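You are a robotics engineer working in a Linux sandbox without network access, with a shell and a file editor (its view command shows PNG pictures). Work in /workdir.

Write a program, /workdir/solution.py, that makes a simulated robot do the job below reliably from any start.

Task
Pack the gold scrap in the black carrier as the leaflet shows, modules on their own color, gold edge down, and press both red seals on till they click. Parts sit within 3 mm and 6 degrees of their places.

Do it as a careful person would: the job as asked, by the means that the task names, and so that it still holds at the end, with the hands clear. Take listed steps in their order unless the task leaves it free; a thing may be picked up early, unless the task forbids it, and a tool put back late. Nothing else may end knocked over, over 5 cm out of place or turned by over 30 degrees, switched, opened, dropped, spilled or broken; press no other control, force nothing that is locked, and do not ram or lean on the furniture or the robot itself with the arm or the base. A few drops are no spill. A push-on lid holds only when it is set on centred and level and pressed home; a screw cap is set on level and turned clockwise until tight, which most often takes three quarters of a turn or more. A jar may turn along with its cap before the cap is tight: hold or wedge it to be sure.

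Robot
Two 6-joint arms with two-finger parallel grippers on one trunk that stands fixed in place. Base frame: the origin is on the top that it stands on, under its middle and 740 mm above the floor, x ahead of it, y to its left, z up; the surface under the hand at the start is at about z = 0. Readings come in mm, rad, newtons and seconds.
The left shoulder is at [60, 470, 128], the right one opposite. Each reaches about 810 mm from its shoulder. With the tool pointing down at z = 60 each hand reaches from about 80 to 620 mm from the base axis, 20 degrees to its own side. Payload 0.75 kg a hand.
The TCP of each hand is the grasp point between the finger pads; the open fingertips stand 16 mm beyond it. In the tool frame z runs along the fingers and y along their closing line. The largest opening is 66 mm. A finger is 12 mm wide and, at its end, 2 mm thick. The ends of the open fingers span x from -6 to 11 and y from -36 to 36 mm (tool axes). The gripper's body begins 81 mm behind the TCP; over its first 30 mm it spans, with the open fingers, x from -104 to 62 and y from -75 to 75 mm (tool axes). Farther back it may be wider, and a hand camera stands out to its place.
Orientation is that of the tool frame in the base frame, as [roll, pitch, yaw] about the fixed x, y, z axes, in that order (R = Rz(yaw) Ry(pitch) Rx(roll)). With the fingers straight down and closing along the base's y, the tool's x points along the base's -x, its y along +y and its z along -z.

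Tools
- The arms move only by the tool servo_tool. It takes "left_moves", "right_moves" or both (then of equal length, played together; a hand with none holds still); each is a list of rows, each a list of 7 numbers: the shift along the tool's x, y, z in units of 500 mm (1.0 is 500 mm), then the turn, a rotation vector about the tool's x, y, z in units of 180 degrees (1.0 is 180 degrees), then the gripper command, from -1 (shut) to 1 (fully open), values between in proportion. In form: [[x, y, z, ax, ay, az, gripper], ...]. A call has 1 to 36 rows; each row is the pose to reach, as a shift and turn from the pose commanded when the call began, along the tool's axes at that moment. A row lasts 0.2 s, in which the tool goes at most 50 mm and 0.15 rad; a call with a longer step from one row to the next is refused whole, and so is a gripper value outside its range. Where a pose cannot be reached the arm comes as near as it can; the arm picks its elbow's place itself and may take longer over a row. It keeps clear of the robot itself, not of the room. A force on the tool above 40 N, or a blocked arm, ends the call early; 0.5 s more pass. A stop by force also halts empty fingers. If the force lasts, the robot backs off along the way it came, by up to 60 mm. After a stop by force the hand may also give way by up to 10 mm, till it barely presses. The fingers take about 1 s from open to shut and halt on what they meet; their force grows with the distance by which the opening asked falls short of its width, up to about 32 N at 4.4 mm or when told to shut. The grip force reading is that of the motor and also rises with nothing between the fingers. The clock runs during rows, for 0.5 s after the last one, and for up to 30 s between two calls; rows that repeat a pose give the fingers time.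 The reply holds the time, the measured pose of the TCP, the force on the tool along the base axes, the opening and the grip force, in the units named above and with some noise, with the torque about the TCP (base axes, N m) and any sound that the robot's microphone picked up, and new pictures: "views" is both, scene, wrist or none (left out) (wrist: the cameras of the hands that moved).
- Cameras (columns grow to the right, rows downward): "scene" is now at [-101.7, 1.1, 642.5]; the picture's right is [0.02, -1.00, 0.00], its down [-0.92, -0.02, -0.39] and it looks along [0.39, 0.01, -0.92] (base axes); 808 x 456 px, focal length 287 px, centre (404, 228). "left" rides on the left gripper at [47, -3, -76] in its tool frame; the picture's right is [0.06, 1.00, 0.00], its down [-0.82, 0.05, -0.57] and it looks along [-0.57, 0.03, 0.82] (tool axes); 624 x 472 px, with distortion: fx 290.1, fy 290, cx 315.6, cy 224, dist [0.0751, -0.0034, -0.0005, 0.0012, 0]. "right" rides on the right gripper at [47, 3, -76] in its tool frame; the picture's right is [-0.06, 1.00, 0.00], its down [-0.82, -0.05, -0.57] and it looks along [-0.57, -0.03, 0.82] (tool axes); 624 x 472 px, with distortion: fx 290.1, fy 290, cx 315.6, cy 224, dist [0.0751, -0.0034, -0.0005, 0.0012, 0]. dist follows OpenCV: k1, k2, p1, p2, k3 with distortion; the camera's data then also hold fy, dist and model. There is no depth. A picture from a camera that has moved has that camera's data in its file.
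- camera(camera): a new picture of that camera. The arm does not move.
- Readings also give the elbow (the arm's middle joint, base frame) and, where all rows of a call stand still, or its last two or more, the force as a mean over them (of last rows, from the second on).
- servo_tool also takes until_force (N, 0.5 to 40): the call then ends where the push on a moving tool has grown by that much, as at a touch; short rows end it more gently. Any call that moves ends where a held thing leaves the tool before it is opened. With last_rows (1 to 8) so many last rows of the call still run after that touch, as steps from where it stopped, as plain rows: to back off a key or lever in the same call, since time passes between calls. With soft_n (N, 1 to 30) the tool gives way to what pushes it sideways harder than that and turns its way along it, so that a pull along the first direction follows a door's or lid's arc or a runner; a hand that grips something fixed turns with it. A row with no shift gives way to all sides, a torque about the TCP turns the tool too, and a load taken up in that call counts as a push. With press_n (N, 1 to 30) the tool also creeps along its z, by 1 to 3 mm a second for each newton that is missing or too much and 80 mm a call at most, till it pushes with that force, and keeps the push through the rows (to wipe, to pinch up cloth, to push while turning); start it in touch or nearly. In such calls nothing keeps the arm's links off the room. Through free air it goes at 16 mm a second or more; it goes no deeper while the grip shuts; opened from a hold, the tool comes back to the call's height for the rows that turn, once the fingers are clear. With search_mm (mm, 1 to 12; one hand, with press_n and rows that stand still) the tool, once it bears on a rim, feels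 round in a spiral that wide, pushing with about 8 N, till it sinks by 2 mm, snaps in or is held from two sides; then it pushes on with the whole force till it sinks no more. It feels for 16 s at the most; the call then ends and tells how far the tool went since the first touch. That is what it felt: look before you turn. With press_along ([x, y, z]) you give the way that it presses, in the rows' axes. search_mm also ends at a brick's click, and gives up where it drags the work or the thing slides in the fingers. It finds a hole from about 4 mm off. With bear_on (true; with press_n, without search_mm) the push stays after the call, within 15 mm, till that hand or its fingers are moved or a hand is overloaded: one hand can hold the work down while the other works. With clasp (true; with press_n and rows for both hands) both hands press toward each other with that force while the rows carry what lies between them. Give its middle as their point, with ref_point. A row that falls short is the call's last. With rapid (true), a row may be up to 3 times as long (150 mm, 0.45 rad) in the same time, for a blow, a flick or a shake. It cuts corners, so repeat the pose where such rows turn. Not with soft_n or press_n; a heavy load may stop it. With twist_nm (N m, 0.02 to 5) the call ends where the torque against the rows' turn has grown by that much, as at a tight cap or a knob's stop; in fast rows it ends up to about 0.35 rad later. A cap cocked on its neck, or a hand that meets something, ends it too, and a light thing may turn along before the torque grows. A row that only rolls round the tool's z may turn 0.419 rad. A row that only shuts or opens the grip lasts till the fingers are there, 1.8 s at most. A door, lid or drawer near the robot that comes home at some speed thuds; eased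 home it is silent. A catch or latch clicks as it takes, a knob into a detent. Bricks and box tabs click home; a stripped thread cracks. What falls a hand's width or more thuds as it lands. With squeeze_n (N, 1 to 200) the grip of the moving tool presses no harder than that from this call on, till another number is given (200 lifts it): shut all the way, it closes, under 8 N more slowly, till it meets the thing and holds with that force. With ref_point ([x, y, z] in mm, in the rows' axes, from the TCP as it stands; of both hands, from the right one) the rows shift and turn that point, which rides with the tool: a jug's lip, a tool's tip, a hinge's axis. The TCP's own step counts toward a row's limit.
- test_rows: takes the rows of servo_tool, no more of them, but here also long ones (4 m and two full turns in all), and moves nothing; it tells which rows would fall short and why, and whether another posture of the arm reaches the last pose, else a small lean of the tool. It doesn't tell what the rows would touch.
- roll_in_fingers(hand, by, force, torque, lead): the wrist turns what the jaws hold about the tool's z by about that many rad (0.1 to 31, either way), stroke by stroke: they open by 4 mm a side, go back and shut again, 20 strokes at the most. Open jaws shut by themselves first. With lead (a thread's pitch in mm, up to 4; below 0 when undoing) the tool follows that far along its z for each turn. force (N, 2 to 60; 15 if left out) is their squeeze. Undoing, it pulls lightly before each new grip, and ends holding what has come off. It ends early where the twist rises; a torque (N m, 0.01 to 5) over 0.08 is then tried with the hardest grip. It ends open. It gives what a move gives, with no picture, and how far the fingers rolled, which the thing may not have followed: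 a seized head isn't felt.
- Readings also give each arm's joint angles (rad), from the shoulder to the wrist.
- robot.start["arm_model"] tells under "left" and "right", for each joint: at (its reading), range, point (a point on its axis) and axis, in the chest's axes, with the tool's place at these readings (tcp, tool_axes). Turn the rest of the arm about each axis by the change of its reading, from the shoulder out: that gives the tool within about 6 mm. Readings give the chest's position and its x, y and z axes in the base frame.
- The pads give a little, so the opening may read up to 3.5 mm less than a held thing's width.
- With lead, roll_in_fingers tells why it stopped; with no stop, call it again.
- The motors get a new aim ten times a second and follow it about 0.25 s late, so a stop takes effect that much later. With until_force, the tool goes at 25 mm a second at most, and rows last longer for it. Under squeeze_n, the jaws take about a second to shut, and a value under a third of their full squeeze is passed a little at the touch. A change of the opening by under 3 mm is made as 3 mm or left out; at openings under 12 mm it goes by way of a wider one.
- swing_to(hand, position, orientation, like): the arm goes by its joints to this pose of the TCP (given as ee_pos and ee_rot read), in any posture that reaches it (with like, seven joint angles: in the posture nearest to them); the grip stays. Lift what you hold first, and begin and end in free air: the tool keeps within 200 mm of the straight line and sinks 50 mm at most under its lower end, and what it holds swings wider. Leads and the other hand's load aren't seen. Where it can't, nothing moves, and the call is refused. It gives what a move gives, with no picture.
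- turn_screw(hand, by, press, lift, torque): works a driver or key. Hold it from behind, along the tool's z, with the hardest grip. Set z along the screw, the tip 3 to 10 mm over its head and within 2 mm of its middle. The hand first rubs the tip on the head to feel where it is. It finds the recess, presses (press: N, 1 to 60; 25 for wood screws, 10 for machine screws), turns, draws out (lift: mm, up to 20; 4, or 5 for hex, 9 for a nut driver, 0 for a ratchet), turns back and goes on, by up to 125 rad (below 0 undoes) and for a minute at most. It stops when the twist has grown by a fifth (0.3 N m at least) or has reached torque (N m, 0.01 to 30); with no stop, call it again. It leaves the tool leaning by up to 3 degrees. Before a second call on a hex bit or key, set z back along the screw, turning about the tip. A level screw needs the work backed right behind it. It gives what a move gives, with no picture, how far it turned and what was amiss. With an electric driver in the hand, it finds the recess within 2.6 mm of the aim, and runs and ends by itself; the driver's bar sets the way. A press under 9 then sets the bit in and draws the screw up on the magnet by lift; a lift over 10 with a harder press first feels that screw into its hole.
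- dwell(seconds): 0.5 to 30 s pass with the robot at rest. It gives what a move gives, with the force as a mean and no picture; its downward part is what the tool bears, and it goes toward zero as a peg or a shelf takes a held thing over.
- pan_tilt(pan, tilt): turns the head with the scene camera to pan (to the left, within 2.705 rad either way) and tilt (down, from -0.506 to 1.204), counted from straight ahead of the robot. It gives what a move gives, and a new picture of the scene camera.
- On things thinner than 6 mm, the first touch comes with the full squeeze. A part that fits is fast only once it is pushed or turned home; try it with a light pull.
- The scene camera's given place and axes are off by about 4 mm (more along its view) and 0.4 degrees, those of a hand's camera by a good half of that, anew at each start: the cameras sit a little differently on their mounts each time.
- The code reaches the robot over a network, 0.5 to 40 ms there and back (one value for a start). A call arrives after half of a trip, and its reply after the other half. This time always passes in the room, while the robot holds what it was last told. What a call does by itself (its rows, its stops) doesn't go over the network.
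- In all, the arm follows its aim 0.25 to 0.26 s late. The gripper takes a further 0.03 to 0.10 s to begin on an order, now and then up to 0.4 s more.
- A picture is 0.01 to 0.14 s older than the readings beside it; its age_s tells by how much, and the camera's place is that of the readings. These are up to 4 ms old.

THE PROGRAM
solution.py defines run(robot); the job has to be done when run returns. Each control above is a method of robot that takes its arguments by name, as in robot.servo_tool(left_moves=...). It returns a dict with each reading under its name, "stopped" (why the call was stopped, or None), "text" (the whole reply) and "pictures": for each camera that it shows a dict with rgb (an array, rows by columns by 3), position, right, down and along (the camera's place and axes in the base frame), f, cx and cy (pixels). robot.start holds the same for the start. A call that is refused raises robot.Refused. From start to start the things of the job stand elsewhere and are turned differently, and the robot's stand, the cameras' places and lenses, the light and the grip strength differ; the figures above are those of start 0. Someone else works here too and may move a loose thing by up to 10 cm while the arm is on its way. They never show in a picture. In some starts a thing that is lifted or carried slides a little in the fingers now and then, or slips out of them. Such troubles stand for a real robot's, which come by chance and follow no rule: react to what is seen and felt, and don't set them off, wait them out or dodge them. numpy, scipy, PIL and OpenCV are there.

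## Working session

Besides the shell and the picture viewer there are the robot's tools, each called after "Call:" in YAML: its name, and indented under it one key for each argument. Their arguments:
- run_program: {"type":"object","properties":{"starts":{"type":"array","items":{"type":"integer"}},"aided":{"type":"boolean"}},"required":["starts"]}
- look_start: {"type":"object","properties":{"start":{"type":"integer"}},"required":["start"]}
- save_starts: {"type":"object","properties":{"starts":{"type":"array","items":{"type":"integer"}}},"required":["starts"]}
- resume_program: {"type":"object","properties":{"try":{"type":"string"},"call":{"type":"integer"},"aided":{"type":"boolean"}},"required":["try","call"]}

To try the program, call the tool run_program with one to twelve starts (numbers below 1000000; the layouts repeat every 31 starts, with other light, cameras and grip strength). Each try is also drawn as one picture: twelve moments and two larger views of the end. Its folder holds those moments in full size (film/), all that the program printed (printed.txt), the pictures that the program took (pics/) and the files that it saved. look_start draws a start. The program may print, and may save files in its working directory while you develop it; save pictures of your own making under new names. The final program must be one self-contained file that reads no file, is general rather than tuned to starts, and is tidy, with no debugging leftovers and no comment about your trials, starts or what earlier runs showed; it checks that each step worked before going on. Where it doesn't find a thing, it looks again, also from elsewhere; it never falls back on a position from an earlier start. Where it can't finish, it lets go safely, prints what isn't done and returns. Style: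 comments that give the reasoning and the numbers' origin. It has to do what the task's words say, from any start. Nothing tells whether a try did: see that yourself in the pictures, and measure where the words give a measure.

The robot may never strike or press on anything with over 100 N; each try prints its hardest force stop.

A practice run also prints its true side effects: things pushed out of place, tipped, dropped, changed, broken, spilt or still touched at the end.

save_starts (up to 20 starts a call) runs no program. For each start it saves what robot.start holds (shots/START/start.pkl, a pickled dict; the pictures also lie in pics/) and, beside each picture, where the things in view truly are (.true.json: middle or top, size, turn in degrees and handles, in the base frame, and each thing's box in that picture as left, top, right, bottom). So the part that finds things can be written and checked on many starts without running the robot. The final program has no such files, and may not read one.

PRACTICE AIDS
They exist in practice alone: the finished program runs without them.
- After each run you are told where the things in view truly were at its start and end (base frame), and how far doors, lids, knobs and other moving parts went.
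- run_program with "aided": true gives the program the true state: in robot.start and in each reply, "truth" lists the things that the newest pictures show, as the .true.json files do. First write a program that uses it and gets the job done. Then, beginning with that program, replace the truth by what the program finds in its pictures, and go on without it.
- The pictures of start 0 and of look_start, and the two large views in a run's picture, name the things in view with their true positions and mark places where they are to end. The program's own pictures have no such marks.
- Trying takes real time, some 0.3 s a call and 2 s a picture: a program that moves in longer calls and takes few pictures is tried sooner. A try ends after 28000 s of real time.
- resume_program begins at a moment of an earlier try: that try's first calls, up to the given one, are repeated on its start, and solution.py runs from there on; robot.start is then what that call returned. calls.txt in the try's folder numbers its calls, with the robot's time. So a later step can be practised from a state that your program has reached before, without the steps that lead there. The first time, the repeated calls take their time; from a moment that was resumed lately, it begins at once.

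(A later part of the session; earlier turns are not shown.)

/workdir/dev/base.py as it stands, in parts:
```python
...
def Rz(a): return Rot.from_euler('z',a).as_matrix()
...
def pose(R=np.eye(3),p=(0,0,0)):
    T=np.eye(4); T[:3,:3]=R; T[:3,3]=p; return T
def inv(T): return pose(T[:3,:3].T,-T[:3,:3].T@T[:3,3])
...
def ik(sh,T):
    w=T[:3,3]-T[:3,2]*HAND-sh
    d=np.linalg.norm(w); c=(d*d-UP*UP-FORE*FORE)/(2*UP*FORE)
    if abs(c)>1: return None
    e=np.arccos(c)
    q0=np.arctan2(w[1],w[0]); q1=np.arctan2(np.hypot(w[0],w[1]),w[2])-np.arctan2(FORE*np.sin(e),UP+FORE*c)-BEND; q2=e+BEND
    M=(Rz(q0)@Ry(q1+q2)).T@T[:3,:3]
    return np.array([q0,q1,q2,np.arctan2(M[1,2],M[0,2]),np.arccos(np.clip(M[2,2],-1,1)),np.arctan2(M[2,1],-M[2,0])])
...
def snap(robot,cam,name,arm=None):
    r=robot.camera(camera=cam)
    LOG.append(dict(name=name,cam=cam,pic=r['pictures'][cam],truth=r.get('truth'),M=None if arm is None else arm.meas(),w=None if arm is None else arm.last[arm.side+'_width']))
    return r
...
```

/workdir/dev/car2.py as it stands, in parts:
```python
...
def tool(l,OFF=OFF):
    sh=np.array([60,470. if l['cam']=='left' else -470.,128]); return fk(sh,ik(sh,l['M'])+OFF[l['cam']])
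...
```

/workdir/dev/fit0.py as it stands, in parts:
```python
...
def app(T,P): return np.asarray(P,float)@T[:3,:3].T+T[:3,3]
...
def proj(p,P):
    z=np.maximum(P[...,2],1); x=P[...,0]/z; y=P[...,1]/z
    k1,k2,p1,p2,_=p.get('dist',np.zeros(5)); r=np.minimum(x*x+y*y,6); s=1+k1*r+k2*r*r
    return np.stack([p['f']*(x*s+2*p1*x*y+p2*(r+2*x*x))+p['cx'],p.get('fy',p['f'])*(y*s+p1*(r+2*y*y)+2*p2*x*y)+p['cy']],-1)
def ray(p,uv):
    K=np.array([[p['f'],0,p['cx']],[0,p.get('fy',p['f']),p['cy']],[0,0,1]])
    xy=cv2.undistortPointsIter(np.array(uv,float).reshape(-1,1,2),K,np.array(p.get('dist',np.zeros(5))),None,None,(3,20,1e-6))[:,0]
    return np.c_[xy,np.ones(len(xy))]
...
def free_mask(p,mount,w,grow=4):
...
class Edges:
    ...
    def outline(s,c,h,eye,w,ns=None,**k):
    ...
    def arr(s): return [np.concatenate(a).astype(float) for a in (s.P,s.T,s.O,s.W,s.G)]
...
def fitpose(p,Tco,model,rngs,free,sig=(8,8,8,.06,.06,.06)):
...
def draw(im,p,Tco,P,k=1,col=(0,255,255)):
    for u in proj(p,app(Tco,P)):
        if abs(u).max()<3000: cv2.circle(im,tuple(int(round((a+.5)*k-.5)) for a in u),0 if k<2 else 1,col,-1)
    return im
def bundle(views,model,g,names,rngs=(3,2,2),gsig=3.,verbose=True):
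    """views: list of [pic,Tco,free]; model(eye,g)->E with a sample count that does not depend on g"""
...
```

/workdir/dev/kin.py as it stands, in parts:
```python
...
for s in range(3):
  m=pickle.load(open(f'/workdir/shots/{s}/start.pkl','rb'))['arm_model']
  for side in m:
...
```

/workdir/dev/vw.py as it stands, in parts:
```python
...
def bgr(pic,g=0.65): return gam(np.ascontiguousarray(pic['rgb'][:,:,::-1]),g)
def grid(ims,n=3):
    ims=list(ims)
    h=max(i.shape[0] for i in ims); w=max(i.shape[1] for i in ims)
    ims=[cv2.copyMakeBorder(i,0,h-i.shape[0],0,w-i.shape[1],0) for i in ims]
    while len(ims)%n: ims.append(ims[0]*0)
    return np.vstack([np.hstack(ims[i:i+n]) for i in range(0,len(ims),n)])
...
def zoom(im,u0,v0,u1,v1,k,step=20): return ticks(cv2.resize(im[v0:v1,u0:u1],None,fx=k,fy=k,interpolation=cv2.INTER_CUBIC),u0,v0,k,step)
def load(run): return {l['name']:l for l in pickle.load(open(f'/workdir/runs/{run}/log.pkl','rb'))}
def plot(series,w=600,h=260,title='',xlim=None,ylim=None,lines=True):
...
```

Call:
run_program:
  starts: [8,3]

```text
start 8: the program ran to its end; ended at 254 s after 117 calls; force stops 0; side effects: none; picture: runs/008_start8/film.png
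truly, at the start (base frame, mm): shipping carrier middle [197.0, 30.0, 26.0], turned -102.0 degrees; memory module middle [285.0, -231.0, 23.0], turned -90.0 degrees; memory module middle [285.0, -309.0, 23.0], turned -90.0 degrees; memory module middle [285.0, -257.0, 23.0], turned -90.0 degrees; memory module middle [285.0, -335.0, 23.0], turned -90.0 degrees; memory module middle [285.0, -205.0, 23.0], turned -90.0 degrees; memory module middle [285.0, -283.0, 23.0], turned -90.0 degrees; large ceramic chip middle [435.0, -172.0, 20.0], turned -94.0 degrees; large ceramic chip middle [425.0, -312.0, 20.0], turned -92.0 degrees; small ceramic chip middle [430.0, -245.0, 20.0], turned -90.0 degrees; small ceramic chip middle [436.0, -383.0, 20.0], turned -78.0 degrees; keeper bar middle [379.0, 119.0, 8.0], turned -76.0 degrees; carrier lid middle [330.0, 382.0, 37.0], turned -169.0 degrees; press seal middle [451.0, 4.0, 9.0], turned -109.0 degrees; press seal middle [633.0, -241.0, 9.0], turned -82.0 degrees; packing leaflet middle [619.0, 20.0, 133.0], turned -90.0 degrees
truly, at the end (base frame, mm): shipping carrier middle [197.0, 30.0, 26.0], turned -102.0 degrees; memory module middle [285.0, -231.0, 23.0], turned -90.0 degrees; memory module middle [285.0, -309.0, 23.0], turned -90.0 degrees; memory module middle [285.0, -257.0, 23.0], turned -90.0 degrees; memory module middle [285.0, -335.0, 23.0], turned -90.0 degrees; memory module middle [285.0, -205.0, 23.0], turned -90.0 degrees; memory module middle [285.0, -283.0, 23.0], turned -90.0 degrees; large ceramic chip middle [435.0, -172.0, 20.0], turned -94.0 degrees; large ceramic chip middle [425.0, -312.0, 20.0], turned -92.0 degrees; small ceramic chip middle [430.0, -245.0, 20.0], turned -90.0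 degrees; small ceramic chip middle [436.0, -383.0, 20.0], turned -78.0 degrees; keeper bar middle [379.0, 119.0, 8.0], turned -76.0 degrees; carrier lid middle [330.0, 382.0, 37.0], turned -169.0 degrees; press seal middle [451.0, 4.0, 9.0], turned -109.0 degrees; press seal middle [633.0, -241.0, 9.0], turned -82.0 degrees; packing leaflet middle [619.0, 20.0, 133.0], turned -90.0 degrees
l swing t 1.7 cmd [250. 160. 150.] err [ 1.   0.1 -8.5] dq [ 4.2 24.5 -1.5 -3.3  2.  10.8] F [2.1, -1.5, 0.3] w 66.0 0.0
r swing t 2.9 cmd [ 300. -300.  200.] err [ 0.3  1.5 -5.7] dq [ 5.5 18.6  0.8 -2.9 -0.1  4.2] F [2.0, 1.8, 0.7] w 66.0 0.1
r  t 4.8 cmd [300. -50. 150.] err [-2.4 -1.9 -9.5] dq [ 2.7 10.2 15.4 -0.8 -2.3 -4. ] F [-1.4, -2.4, -1.4] w 66.0 0.0
l  t 5.8 cmd [250. 160. 100.] err [-0.2  1.2  0.1] dq [ 2.5 -0.1 -0.2 -2.5  6.  10.2] F [0.2, -0.8, 0.5] w 66.0 0.0
r  t 6.7 cmd [300. -50. 100.] err [-0.5  1.4 -3.8] dq [  3.1  14.5 -11.   -1.9   7.7  -3.1] F [1.3, -0.8, 0.6] w 66.0 0.1

start 3: the program ran to its end; ended at 252 s after 117 calls; force stops 0; side effects: none; picture: runs/008_start3/film.png
truly, at the start (base frame, mm): shipping carrier middle [284.0, -33.0, 26.0], turned -97.0 degrees; memory module middle [285.0, -281.0, 23.0], turned -90.0 degrees; memory module middle [285.0, -359.0, 23.0], turned -90.0 degrees; memory module middle [285.0, -307.0, 23.0], turned -90.0 degrees; memory module middle [285.0, -385.0, 23.0], turned -90.0 degrees; memory module middle [285.0, -255.0, 23.0], turned -90.0 degrees; memory module middle [285.0, -333.0, 23.0], turned -90.0 degrees; large ceramic chip middle [430.0, -220.0, 20.0], turned -90.0 degrees; large ceramic chip middle [430.0, -365.0, 20.0], turned -90.0 degrees; small ceramic chip middle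 [433.0, -291.0, 20.0], turned -90.0 degrees; small ceramic chip middle [430.0, -430.0, 20.0], turned -90.0 degrees; keeper bar middle [426.0, 82.0, 8.0], turned -87.0 degrees; carrier lid middle [419.0, 274.0, 37.0], turned -1.0 degrees; press seal middle [436.0, -55.0, 9.0], turned 45.0 degrees; press seal middle [474.0, 131.0, 9.0], turned 68.0 degrees; packing leaflet middle [614.0, -87.0, 133.0], turned -93.0 degrees
truly, at the end (base frame, mm): shipping carrier middle [284.0, -33.0, 26.0], turned -97.0 degrees; memory module middle [285.0, -281.0, 23.0], turned -90.0 degrees; memory module middle [285.0, -359.0, 23.0], turned -90.0 degrees; memory module middle [285.0, -307.0, 23.0], turned -90.0 degrees; memory module middle [285.0, -385.0, 23.0], turned -90.0 degrees; memory module middle [285.0, -255.0, 23.0], turned -90.0 degrees; memory module middle [285.0, -333.0, 23.0], turned -90.0 degrees; large ceramic chip middle [430.0, -220.0, 20.0], turned -90.0 degrees; large ceramic chip middle [430.0, -365.0, 20.0], turned -90.0 degrees; small ceramic chip middle [433.0, -291.0, 20.0], turned -90.0 degrees; small ceramic chip middle [430.0, -430.0, 20.0], turned -90.0 degrees; keeper bar middle [426.0, 82.0, 8.0], turned -87.0 degrees; carrier lid middle [419.0, 274.0, 37.0], turned -1.0 degrees; press seal middle [436.0, -55.0, 9.0], turned 45.0 degrees; press seal middle [474.0, 131.0, 9.0], turned 68.0 degrees; packing leaflet middle [614.0, -87.0, 133.0], turned -93.0 degrees
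l swing t 2.0 cmd [250. 160. 150.] err [-1.1 -1.5 -8.8] dq [-4.8 29.4 -6.6  0.2  8.2 -1.1] F [1.1, -3.2, 0.8] w 66.0 0.1
r swing t 3.3 cmd [ 300. -300.  200.] err [-0.5  1.7 -5. ] dq [ 6.7 19.  -2.  -1.4  6.1  3.1] F [2.3, 1.7, 0.7] w 66.0 0.0
r  t 5.2 cmd [300. -50. 150.] err [-2.  -5.9 -9.2] dq [-0.9 -0.1 31.2 -3.7 -4.8 -6.3] F [-2.6, -2.8, -1.9] w 66.0 0.1
l  t 6.1 cmd [250. 160. 100.] err [-1.4 -0.1 -1.8] dq [-2.6  7.1 -2.8 -1.6  6.7  1.6] F [0.2, -0.5, 1.2] w 66.0 0.0
r  t 7.0 cmd [300. -50. 100.] err [ 0.  -2.5 -3.2] dq [-1.4  4.1  4.2 -2.9  4.6 -4.4] F [-0.5, 1.0, 0.8] w 66.0 0.0
```

```bash
cd /workdir/dev; cat > t.py <<'E'
from base import *; from vw import *
for run in ('008_start8','008_start3'):
  R=pickle.load(open(f'/workdir/runs/{run}/rec.pkl','rb'))
  for side in ('left','right'):
    sh=np.array([60,470. if side=='left' else -470.,128])
    for k in range(8):
        S=[r for r in R if r['side']==side and r['tag']==f'p{k}'][1:]
        e=np.array([(r['M']-r['T'])[:3,3] for r in S]); dq=np.array([ik(sh,r['T'])-ik(sh,r['M']) for r in S])*1e3
        print(side,k,e.mean(0),e.std(0),dq.mean(0).round(1),dq.std(0).round(1))
E
python3 t.py
```

```text
left 0 [-0.75  0.53 -2.34] [0.5  0.6  0.62] [ 1.  -4.9 -2.  -0.  -0.3  0.4] [1.9 1.9 2.  2.2 1.4 4.4]
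left 1 [-0.5   0.34 -2.02] [0.52 0.48 0.64] [ 0.6 -5.5 -0.1  0.2 -1.9  1.7] [2.4 2.3 2.5 2.2 2.7 5. ]
left 2 [ 0.28  1.3  -2.16] [0.55 0.82 0.62] [-2.  -4.1 -2.4 -1.1 -0.3 -0.7] [1.8 2.2 3.8 2.4 3.7 3.4]
left 3 [ 0.84  1.06 -1.69] [0.4  0.43 0.41] [-2.7 -4.9  0.4 -1.5 -2.2 -3.2] [1.2 1.3 1.8 1.4 1.8 1.9]
left 4 [ 0.99  1.03 -1.87] [0.57 0.6  0.53] [-3.  -5.9  1.  -1.6 -2.6 -3.6] [1.8 2.4 3.7 2.2 3.3 4.3]
left 5 [ 1.05  0.94 -2.3 ] [0.82 0.68 0.99] [-3.6 -7.2  1.1 -0.5 -2.  -4.5] [2.3 2.  5.1 1.6 5.6 2.1]
left 6 [-0.25  0.33 -1.63] [0.49 0.46 0.48] [-1.3 -5.5  1.4  2.7 -3.4  0. ] [1.6 2.1 2.3 1.2 2.9 2.5]
left 7 [-0.52  0.37 -1.9 ] [0.59 0.54 0.39] [-0.2 -5.  -0.2  1.7 -1.8  0.4] [1.9 1.6 1.7 1.7 2.1 3.1]
right 0 [-1.12 -1.09 -6.89] [0.99 0.66 2.16] [ -0.8 -13.   -2.1  -0.1  -2.6  -1.3] [2.2 4.3 4.9 2.5 3.7 3.8]
right 1 [-0.51 -1.12 -6.39] [0.78 0.8  2.09] [  0.1 -12.7  -0.9   0.4  -2.9   0.5] [1.7 3.4 3.2 2.  3.  2.4]
right 2 [-2.34 -0.42 -5.7 ] [0.75 0.63 1.74] [ -3.5 -10.8  -1.8  -0.8  -3.6  -5.7] [1.7 3.6 5.1 2.3 4.5 3.2]
right 3 [-2.24 -0.54 -5.19] [0.53 0.37 1.42] [-2.6 -9.6 -2.  -2.2 -3.7 -4.6] [1.1 2.7 2.2 2.  2.9 3. ]
right 4 [-1.85 -0.98 -6.87] [0.78 1.23 1.97] [ -1.5 -11.7  -4.2  -2.2  -1.4  -4.5] [1.9 4.1 8.2 2.4 4.6 2.9]
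right 5 [-2.96 -0.76 -6.38] [0.6  0.89 2.49] [-3.8 -9.7 -5.9 -2.  -1.2 -5.6] [1.3 3.1 6.6 1.4 5.5 2.5]
right 6 [-0.97 -1.43 -5.89] [0.68 0.59 1.53] [ -0.7 -10.   -3.7   1.   -2.1  -0.3] [1.1 2.6 5.4 1.4 4.3 1.1]
right 7 [-1.33 -1.46 -5.98] [0.66 0.65 1.93] [-1.  -9.9 -4.2  0.2 -2.4  0.3] [1.7 4.1 3.3 1.7 3.4 3.3]
left 0 [-0.58  0.1  -2.13] [0.68 0.47 0.4 ] [ 1.3 -5.7 -0.2 -0.1 -0.9  1. ] [2.3 1.  1.7 1.4 2.4 3.9]
left 1 [-0.7   0.32 -1.93] [0.69 0.42 0.36] [ 0.9 -4.7 -0.8  0.6 -1.2 -0.7] [2.7 1.3 1.5 2.4 1.5 4.1]
left 2 [ 1.27  1.98 -1.89] [0.36 0.31 0.49] [-5.2 -4.  -1.6 -1.2 -1.8 -3.6] [1.5 1.4 2.1 1.9 2.4 2.6]
left 3 [ 1.56  1.51 -1.79] [0.36 0.27 0.24] [-5.1 -5.3  0.5 -1.5 -2.4 -2. ] [1.1 1.5 2.3 1.8 2.3 1.6]
left 4 [ 1.32  1.85 -2.08] [0.39 0.43 0.37] [-4.9 -4.3 -2.  -1.7 -0.6 -3.4] [1.1 1.3 1.3 1.8 2.3 1.2]
left 5 [ 1.82  1.68 -1.97] [0.35 0.51 0.29] [-6.3 -6.1  0.9 -0.8 -3.  -3.2] [1.4 2.1 2.3 1.4 1.9 2.7]
left 6 [-0.54  0.61 -1.89] [0.45 0.28 0.23] [-0.8 -4.2 -1.4  2.3 -1.2 -0.3] [1.1 1.3 1.7 1.1 2.3 1.6]
left 7 [-0.27  0.54 -1.99] [0.64 0.44 0.31] [-1.2 -5.5  0.   2.1 -2.2  1.3] [2.3 1.5 2.  2.4 2.4 3.5]
right 0 [-0.55 -0.8  -6.13] [1.04 0.63 1.47] [  0.4 -12.   -1.1  -1.4  -1.5   1.1] [2.4 3.7 4.2 1.4 3.8 2.8]
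right 1 [-0.35 -1.22 -6.41] [0.87 0.52 1.77] [  1.  -12.1  -1.9  -1.   -1.7   0.3] [1.8 3.4 2.5 1.6 2.7 2.5]
right 2 [-2.75 -0.02 -5.6 ] [0.51 0.48 2.15] [ -3.9 -10.6  -1.7  -2.5  -2.9  -3.3] [1.4 3.8 2.4 1.8 2.  2.1]
right 3 [-2.72 -0.05 -5.85] [0.4  0.26 1.46] [ -3.4 -11.3  -1.3  -3.6  -3.4  -3.4] [0.9 3.5 2.1 2.  2.3 2.7]
right 4 [-2.74  0.14 -6.9 ] [0.6  0.66 1.45] [ -4.  -12.9  -2.3  -2.6  -1.1  -4.8] [1.4 2.3 3.8 1.5 2.9 2.4]
right 5 [-3.   -0.02 -6.87] [0.49 0.46 1.82] [ -4.6 -12.9  -2.3  -1.9  -2.4  -4.4] [0.9 3.  3.2 1.1 3.6 2.7]
right 6 [-1.45 -0.92 -5.59] [0.5  0.45 1.32] [ -1.5 -10.1  -2.4  -0.3  -2.8  -1.7] [0.9 2.4 3.6 1.6 3.5 2.2]
right 7 [-1.28 -1.13 -5.56] [0.7  0.56 1.71] [-1.1 -9.9 -2.7 -0.1 -3.  -2. ] [2.  4.  2.8 1.8 2.8 4. ]
```

```bash
cd /workdir/dev; cat > t.py <<'E'
from base import *; from vw import *
ims=[]
for run in ('008_start8','008_start3'):
  R=pickle.load(open(f'/workdir/runs/{run}/rec.pkl','rb'))
  for side in ('left','right'):
    sh=np.array([60,470. if side=='left' else -470.,128])
    S=[r for r in R if r['side']==side and r['tag'][:1]=='p']
    e=np.array([(r['M']-r['T'])[:3,3] for r in S]); dq=np.array([ik(sh,r['T'])-ik(sh,r['M']) for r in S])*1e3; t=np.arange(len(S)); T=np.array([r['T'][:3,3] for r in S]); qc=np.array([ik(sh,r['T']) for r in S])*1e3
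    ims.append(plot([(t,e[:,i]) for i in range(3)],900,300,side))
    ims.append(plot([(qc[:,1],dq[:,1])],450,300,side+' j1',lines=False))
    ims.append(plot([(T[:,2],e[:,2])],450,300,side+' z',lines=False))
cv2.imwrite('../v/a.png',np.vstack([np.hstack(ims[i:i+3]) for i in range(0,12,3)]))
E
python3 t.py; head -c 1500 ../runs/008_start8/calls.txt
```

```text
1 1.7 s swing_to
2 2.9 s swing_to
3 4.8 s servo_tool
4 5.8 s servo_tool
5 6.7 s servo_tool
6 8.2 s servo_tool
7 9.7 s servo_tool
8 11.3 s servo_tool
9 12.8 s servo_tool
10 14.3 s servo_tool
11 15.8 s servo_tool
12 17.4 s servo_tool
13 18.9 s servo_tool
14 20.4 s servo_tool
15 22.0 s servo_tool
16 23.5 s servo_tool
17 25.0 s servo_tool
18 26.5 s servo_tool
19 28.1 s servo_tool
20 30.0 s servo_tool
21 31.9 s servo_tool
22 33.9 s servo_tool
23 35.8 s servo_tool
24 37.7 s servo_tool
25 39.6 s servo_tool
26 41.6 s servo_tool
27 43.5 s servo_tool
28 45.5 s servo_tool
29 47.4 s servo_tool
30 49.4 s servo_tool
31 51.3 s servo_tool
32 53.2 s servo_tool
33 55.2 s servo_tool
34 57.1 s servo_tool
35 59.0 s servo_tool
36 61.0 s servo_tool
37 62.9 s servo_tool
38 64.8 s servo_tool
39 66.7 s servo_tool
40 68.7 s servo_tool
41 70.6 s servo_tool
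42 72.5 s servo_tool
43 74.4 s servo_tool
44 76.4 s servo_tool
45 78.3 s servo_tool
46 80.2 s servo_tool
47 82.1 s servo_tool
48 84.3 s servo_tool
49 86.4 s servo_tool
50 88.5 s servo_tool
51 90.6 s servo_tool
52 92.8 s servo_tool
53 94.9 s servo_tool
54 97.0 s servo_tool
55 99.2 s servo_tool
56 101.3 s servo_tool
57 103.4 s servo_tool
58 105.5 s servo_tool
59 107.7 s servo_tool
60 109.8 s servo_tool
61 111.9 s servo_tool
62 113.5 s servo_tool
63 115.0 s servo_tool
64 116.5 s servo_tool
65 118.0 s servo_tool
66 119.6 s servo_tool
67 121.2 s servo_tool
68 122.7 s servo_tool
69 124.2 s servo_tool
70 125.8 s servo_tool
71 127.3 s servo_tool
72 128.9 s se
```

View /workdir/v/a.png

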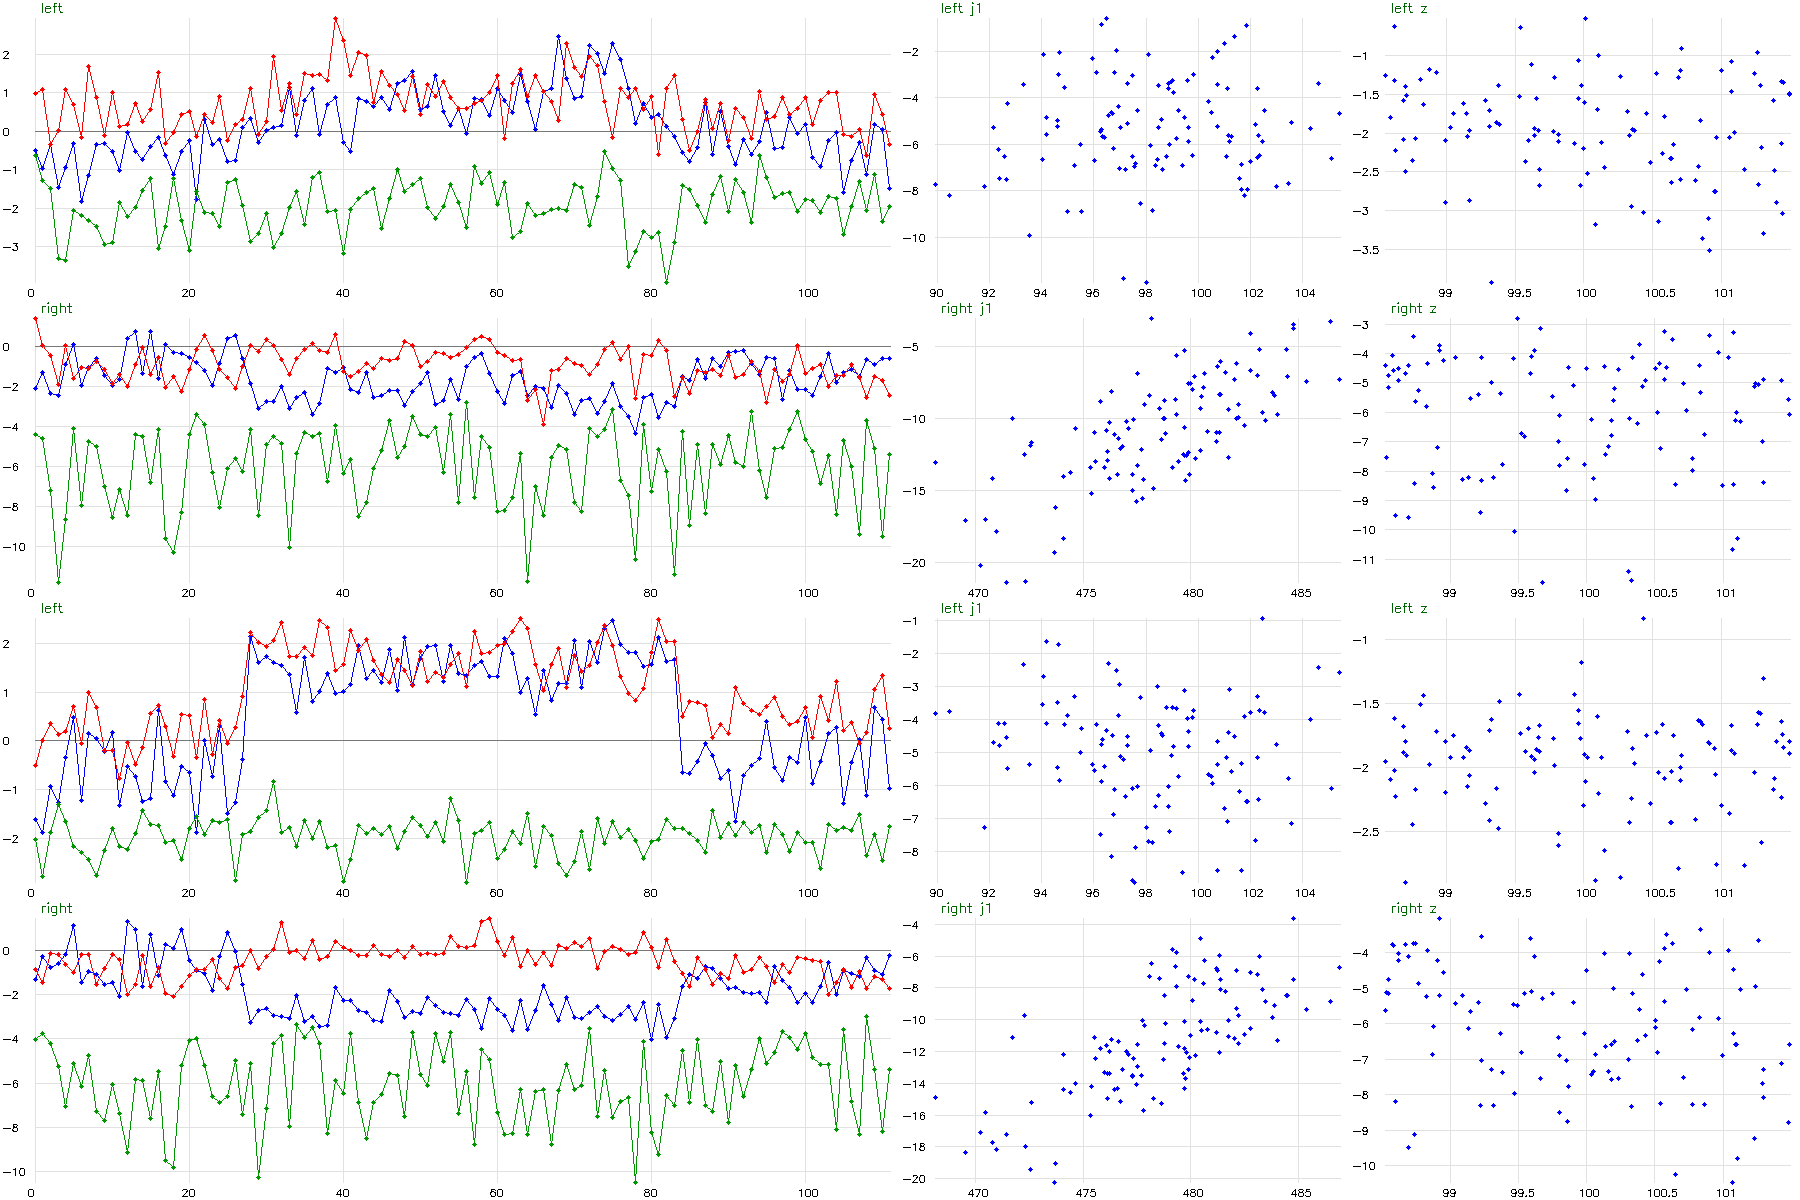

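```bash
cd /workdir/dev; cat > t.py <<'E'
from vw import *
ims=[]
for s in (1,4,6,7,11,13,20,21,23,25,29,30):
    d=pickle.load(open(f'/workdir/shots/{s}/start.pkl','rb')); im=bgr(d['pictures']['scene'],1)[:360,80:730].copy(); cv2.putText(im,str(s),(5,20),0,.7,(0,255,255),2); ims.append(im)
cv2.imwrite('../v/a.png',grid(ims,3))
E
python3 t.py
```

```text
(no output)
```

View /workdir/v/a.png

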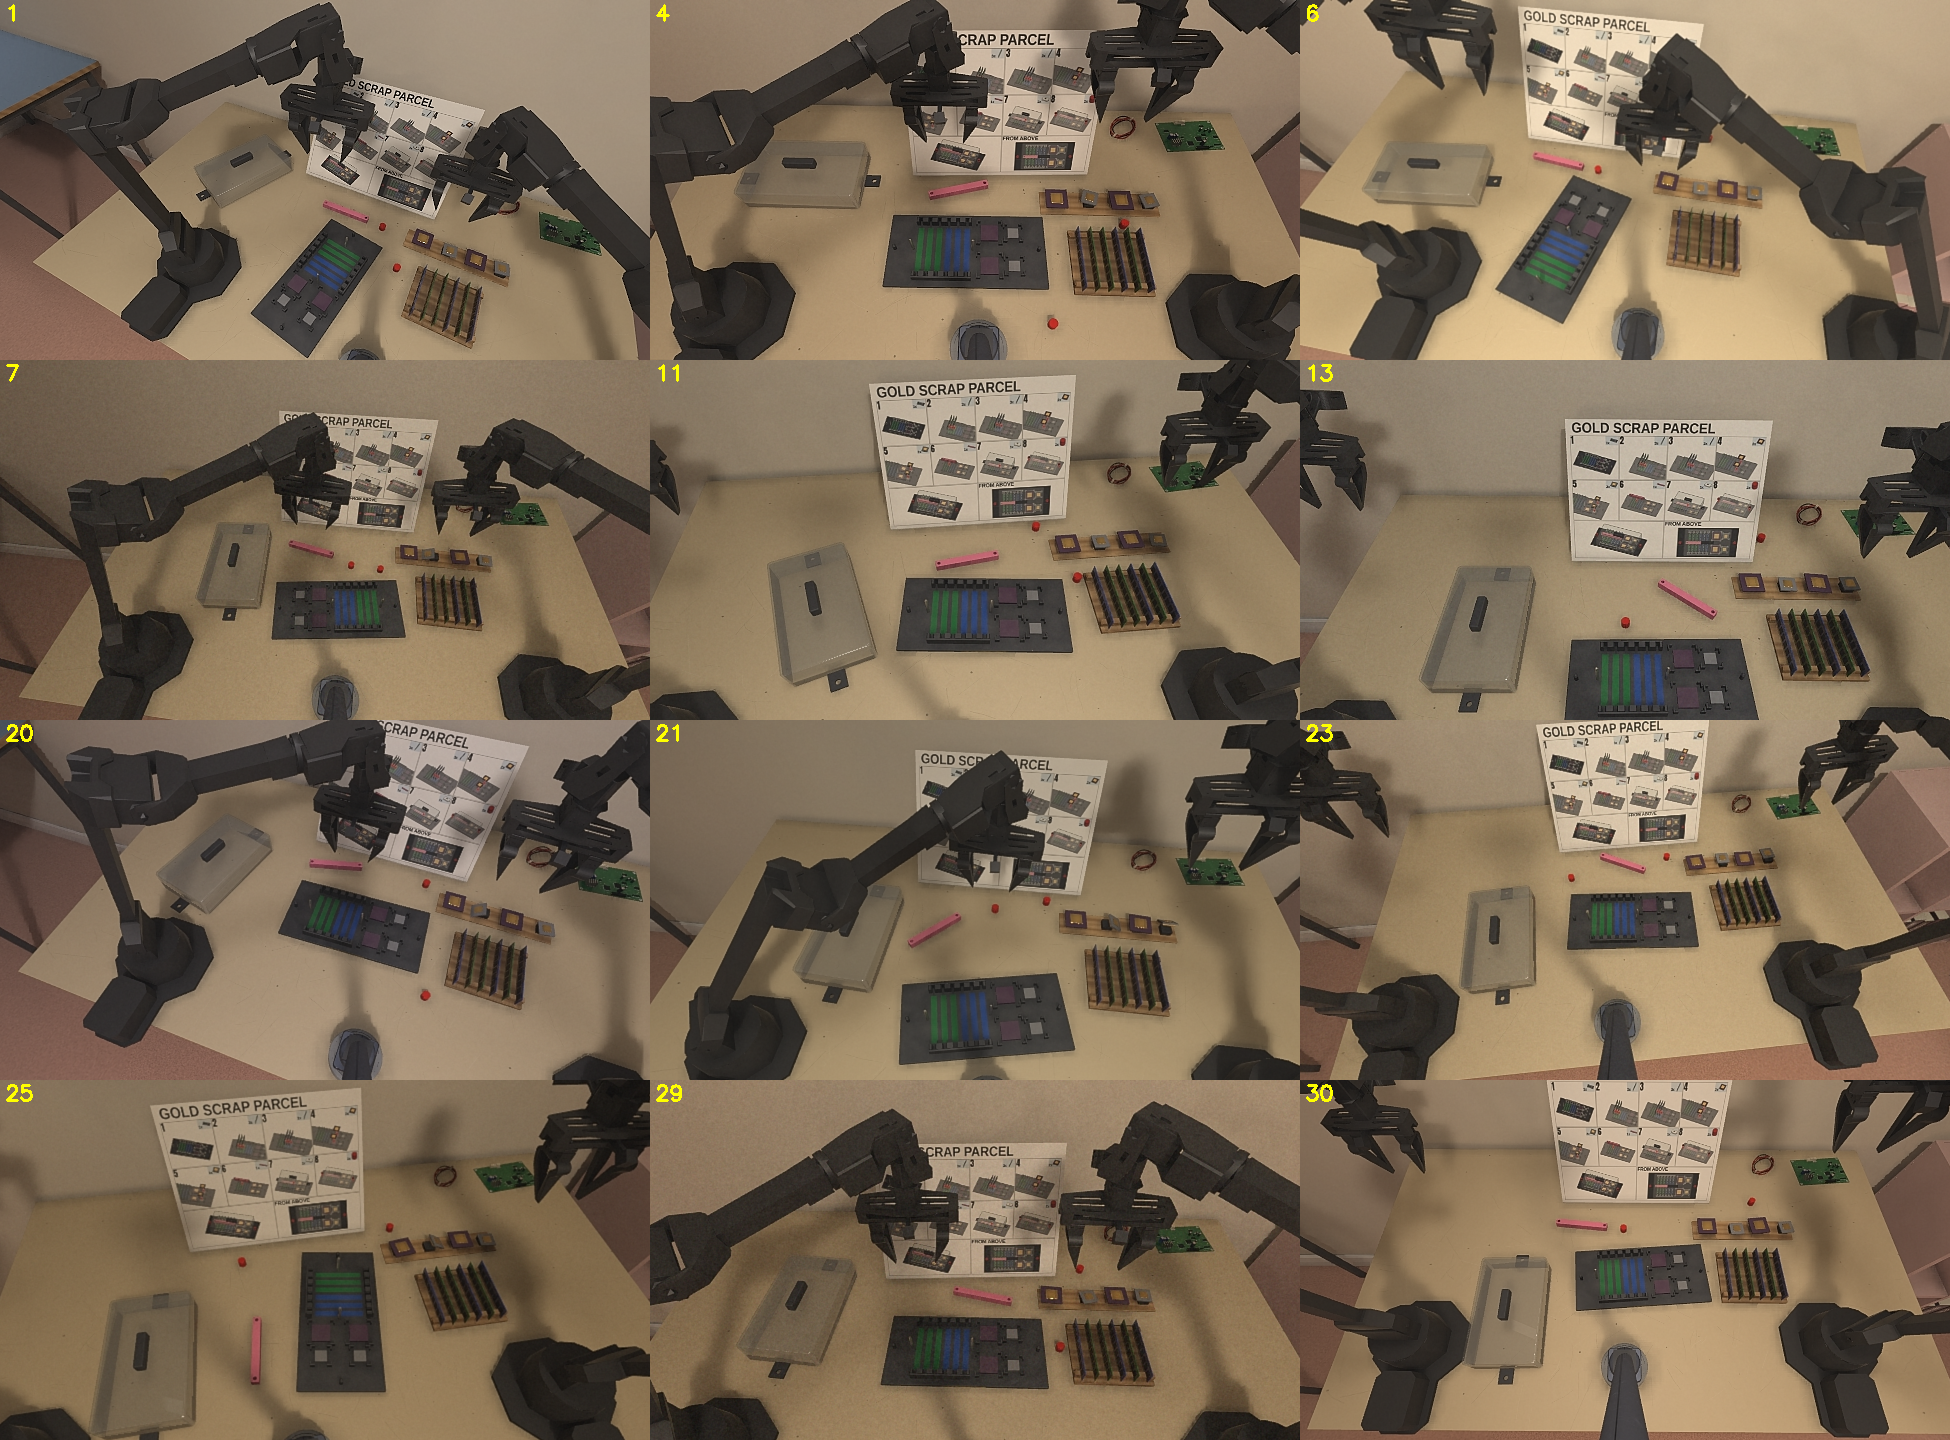

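```bash
cd /workdir/dev; cat > t.py <<'E'
from vw import *
D=load('004_start8')
Z=lambda n,u,v,k=6,w=105,h=80:zoom(bgr(D[n]['pic']),u,v,u+w,v+h,k)
cv2.imwrite('../v/a.png',grid([Z('rk6',280,180,6,105,100),Z('rk5',268,175,6,105,100),Z('rk7',260,180,6,105,100),Z('rk4',235,155,4,157,150),Z('rk3',255,270,6,105,100),Z('rk1',0,130,4,157,150),Z('rk1',212,170,6,105,100),Z('rk5',360,40,4,157,150),Z('rk2',210,200,6,105,100)],3))
E
python3 t.py
```

```text
(no output)
```

View /workdir/v/a.png

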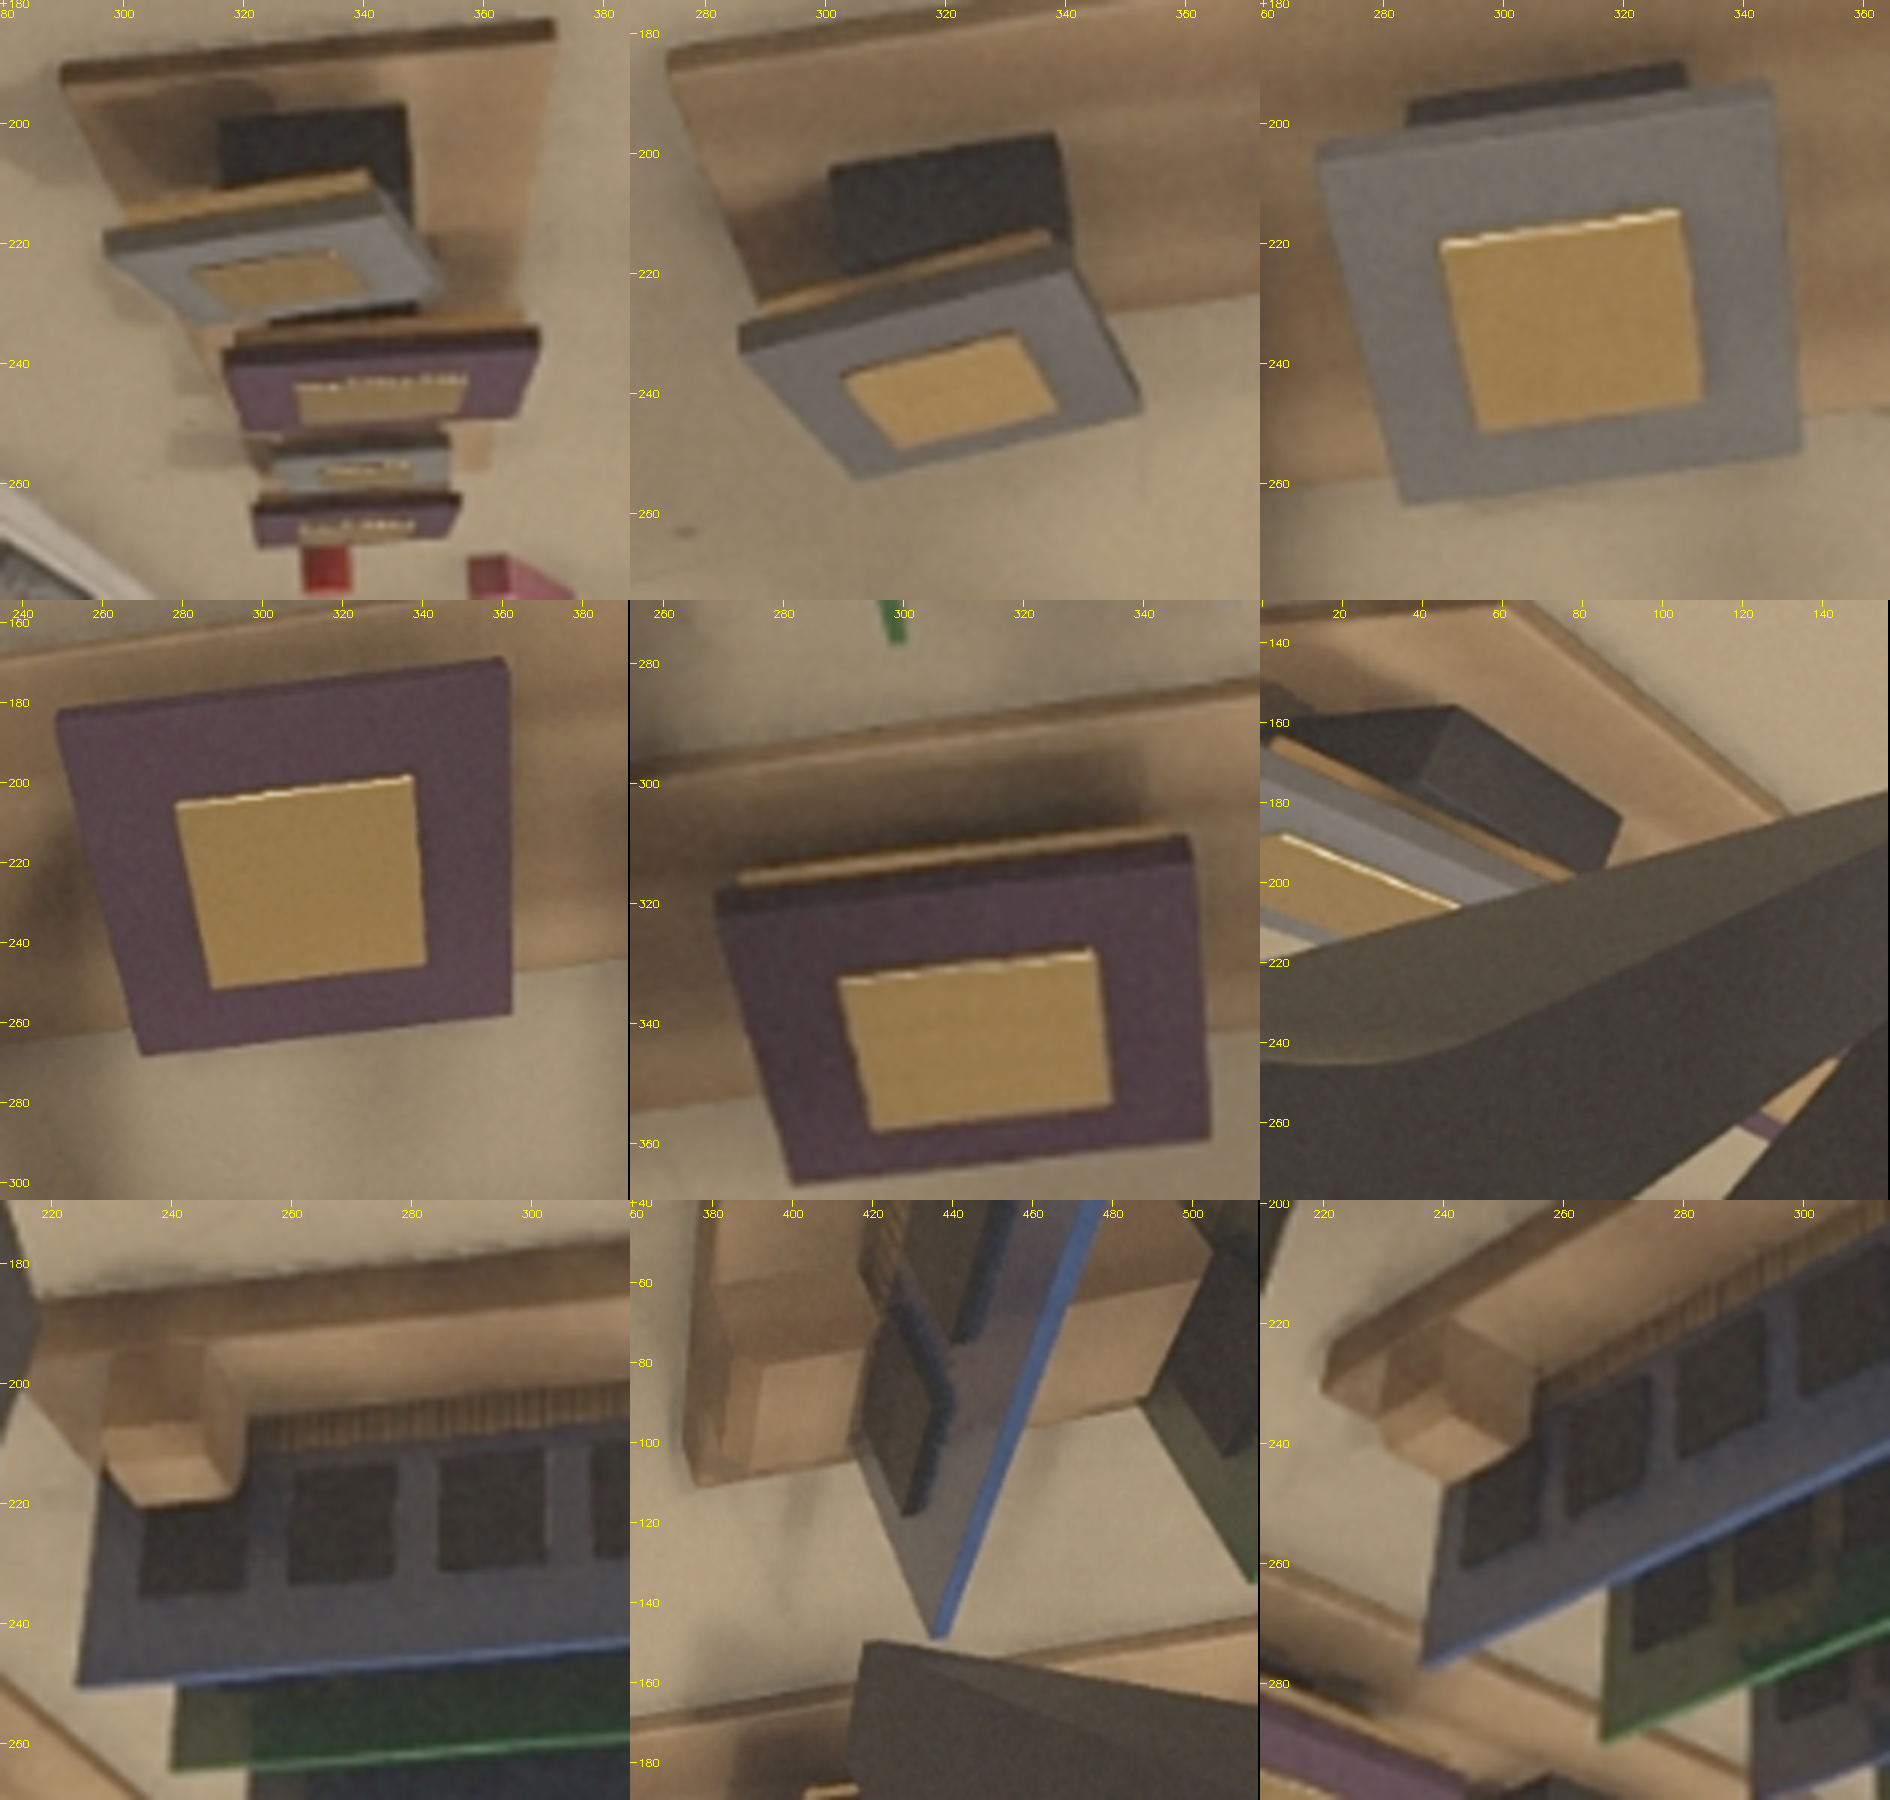

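```bash
cd /workdir/dev; cat > geo.py <<'E'
import sys; sys.path.insert(0,'/workdir/dev')
from fit0 import *; from vw import *
import fit0
from car2 import D,MT,tool
OFF=dict(left=np.array([-16.6,2,6,39,-13,-13])/1e3,right=np.array([-6,-3,4,36,-20,34])/1e3)
GOLD=np.array([.6,.4,-1]); PINK=np.array([.8,-1,.2])
def cam(n): l=D[n]; return tool(l,OFF)@MT[8,l['cam']]
def views(names,O,model,rngs=(8,5,3,2),sig=(3,3,3,.003,.003,.003),show=None):
    V=[]
    for n in names:
        l=D[n]; p=l['pic']; fr=free_mask(p,MT[8,l['cam']],l['w']); T0=inv(cam(n))@O
        T,a,b,r=fitpose(p,T0,model,rngs,fr,sig); print(n,a,b,round(r,2),(cam(n)@T-O)[:3,3].round(1),end='; ')
        V.append([p,T,fr])
    print(); return V
def show(V,model,k=5,fn='../v/a.png',n=3,pad=12,size=None):
    ims=[]
    for p,T,fr in V:
        E=model(inv(T)[:3,3]); uv=proj(p,app(T,E[0])); lo=np.clip(uv.min(0)-pad,0,[600,450]).astype(int); hi=np.clip(uv.max(0)+pad,20,[624,472]).astype(int)
        kk=max(1,min(k,int(640/max(hi-lo))))
        im=cv2.resize(bgr(p),None,fx=kk,fy=kk,interpolation=cv2.INTER_CUBIC); draw(im,p,T,E[0],kk)
        ims.append(im[lo[1]*kk:hi[1]*kk,lo[0]*kk:hi[0]*kk])
    cv2.imwrite(fn,grid(ims,n))
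def tri(obs):
    A=np.zeros((3,3)); b=np.zeros(3)
    for T,p,uv in obs:
        d=T[:3,:3]@ray(p,[uv])[0]; d/=np.linalg.norm(d); M=np.eye(3)-np.outer(d,d); A+=M; b+=M@T[:3,3]
    return np.linalg.solve(A,b)
if __name__=='__main__':
  allV=[]
  for h,W,sets in ((24.5,PURPLE-GOLD*.5,[((425,-312,-92),['rk3','rk4','rk0']),((435,-172,-94),['rk0'])]),(17.5,-GOLD,[((430,-245,-90),['rk7','rk3']),((436,-383,-78),['rk5','rk6','rk3'])])):
    g=dict(h=h,zt=23.4,zb=20,hl=h/2,zl=24)
    def model(eye,g=g):
        E=Edges(); E.outline([0,0,(g['zt']+g['zb'])/2],[g['h'],g['h'],(g['zt']-g['zb'])/2],eye,W,ns=(12,12,2),trim=3)
        E.outline([0,0,(g['zl']+g['zt'])/2],[g['hl'],g['hl'],(g['zl']-g['zt'])/2],eye,GOLD,ns=(8,8,2),trim=2); return E.arr()
    V=[]
    for (x,y,a),names in sets: V+=views(names,pose(Rz(np.radians(a)),[x,y,0]),model)
    g=bundle(V,model,g,['zt','zb','hl']); g=bundle(V,model,g,['zt','zb','hl'])
    m=lambda e:model(e,g)
    show(V,m,fn=f'../v/{"a" if h>20 else "b"}.png')
E
python3 geo.py
```

```text
rk3 49 80 0.58 [ 1.7  3.2 -0.5]; rk4 48 80 0.25 [ 2.4  3.  -0.8]; rk0 46 80 0.36 [ 0.6  2.8 -0.5]; 
rk0 44 80 0.39 [-0.5  1.9  0.2]; 
zt=22.98(0.12) zb=19.32(0.16) hl=13.45(0.06)
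median r [0.06, 0.09, 0.07, 0.11]
zt=22.98(0.12) zb=19.32(0.16) hl=13.45(0.06)
median r [0.06, 0.09, 0.07, 0.11]
rk7 48 80 0.36 [ 1.5  3.  -0.2]; rk3 61 80 0.28 [0.7 2.8 0.1]; 
rk5 72 80 0.22 [2.  3.8 0.2]; rk6 60 80 0.23 [ 1.7 -0.   0.7]; rk3 56 80 0.24 [ 2.1  3.8 -0.4]; 
zt=23.11(0.10) zb=19.03(0.13) hl=9.50(0.06)
median r [0.07, 0.13, 0.13, 0.13, 0.07]
zt=23.11(0.10) zb=19.03(0.13) hl=9.50(0.06)
median r [0.06, 0.13, 0.13, 0.12, 0.07]
```

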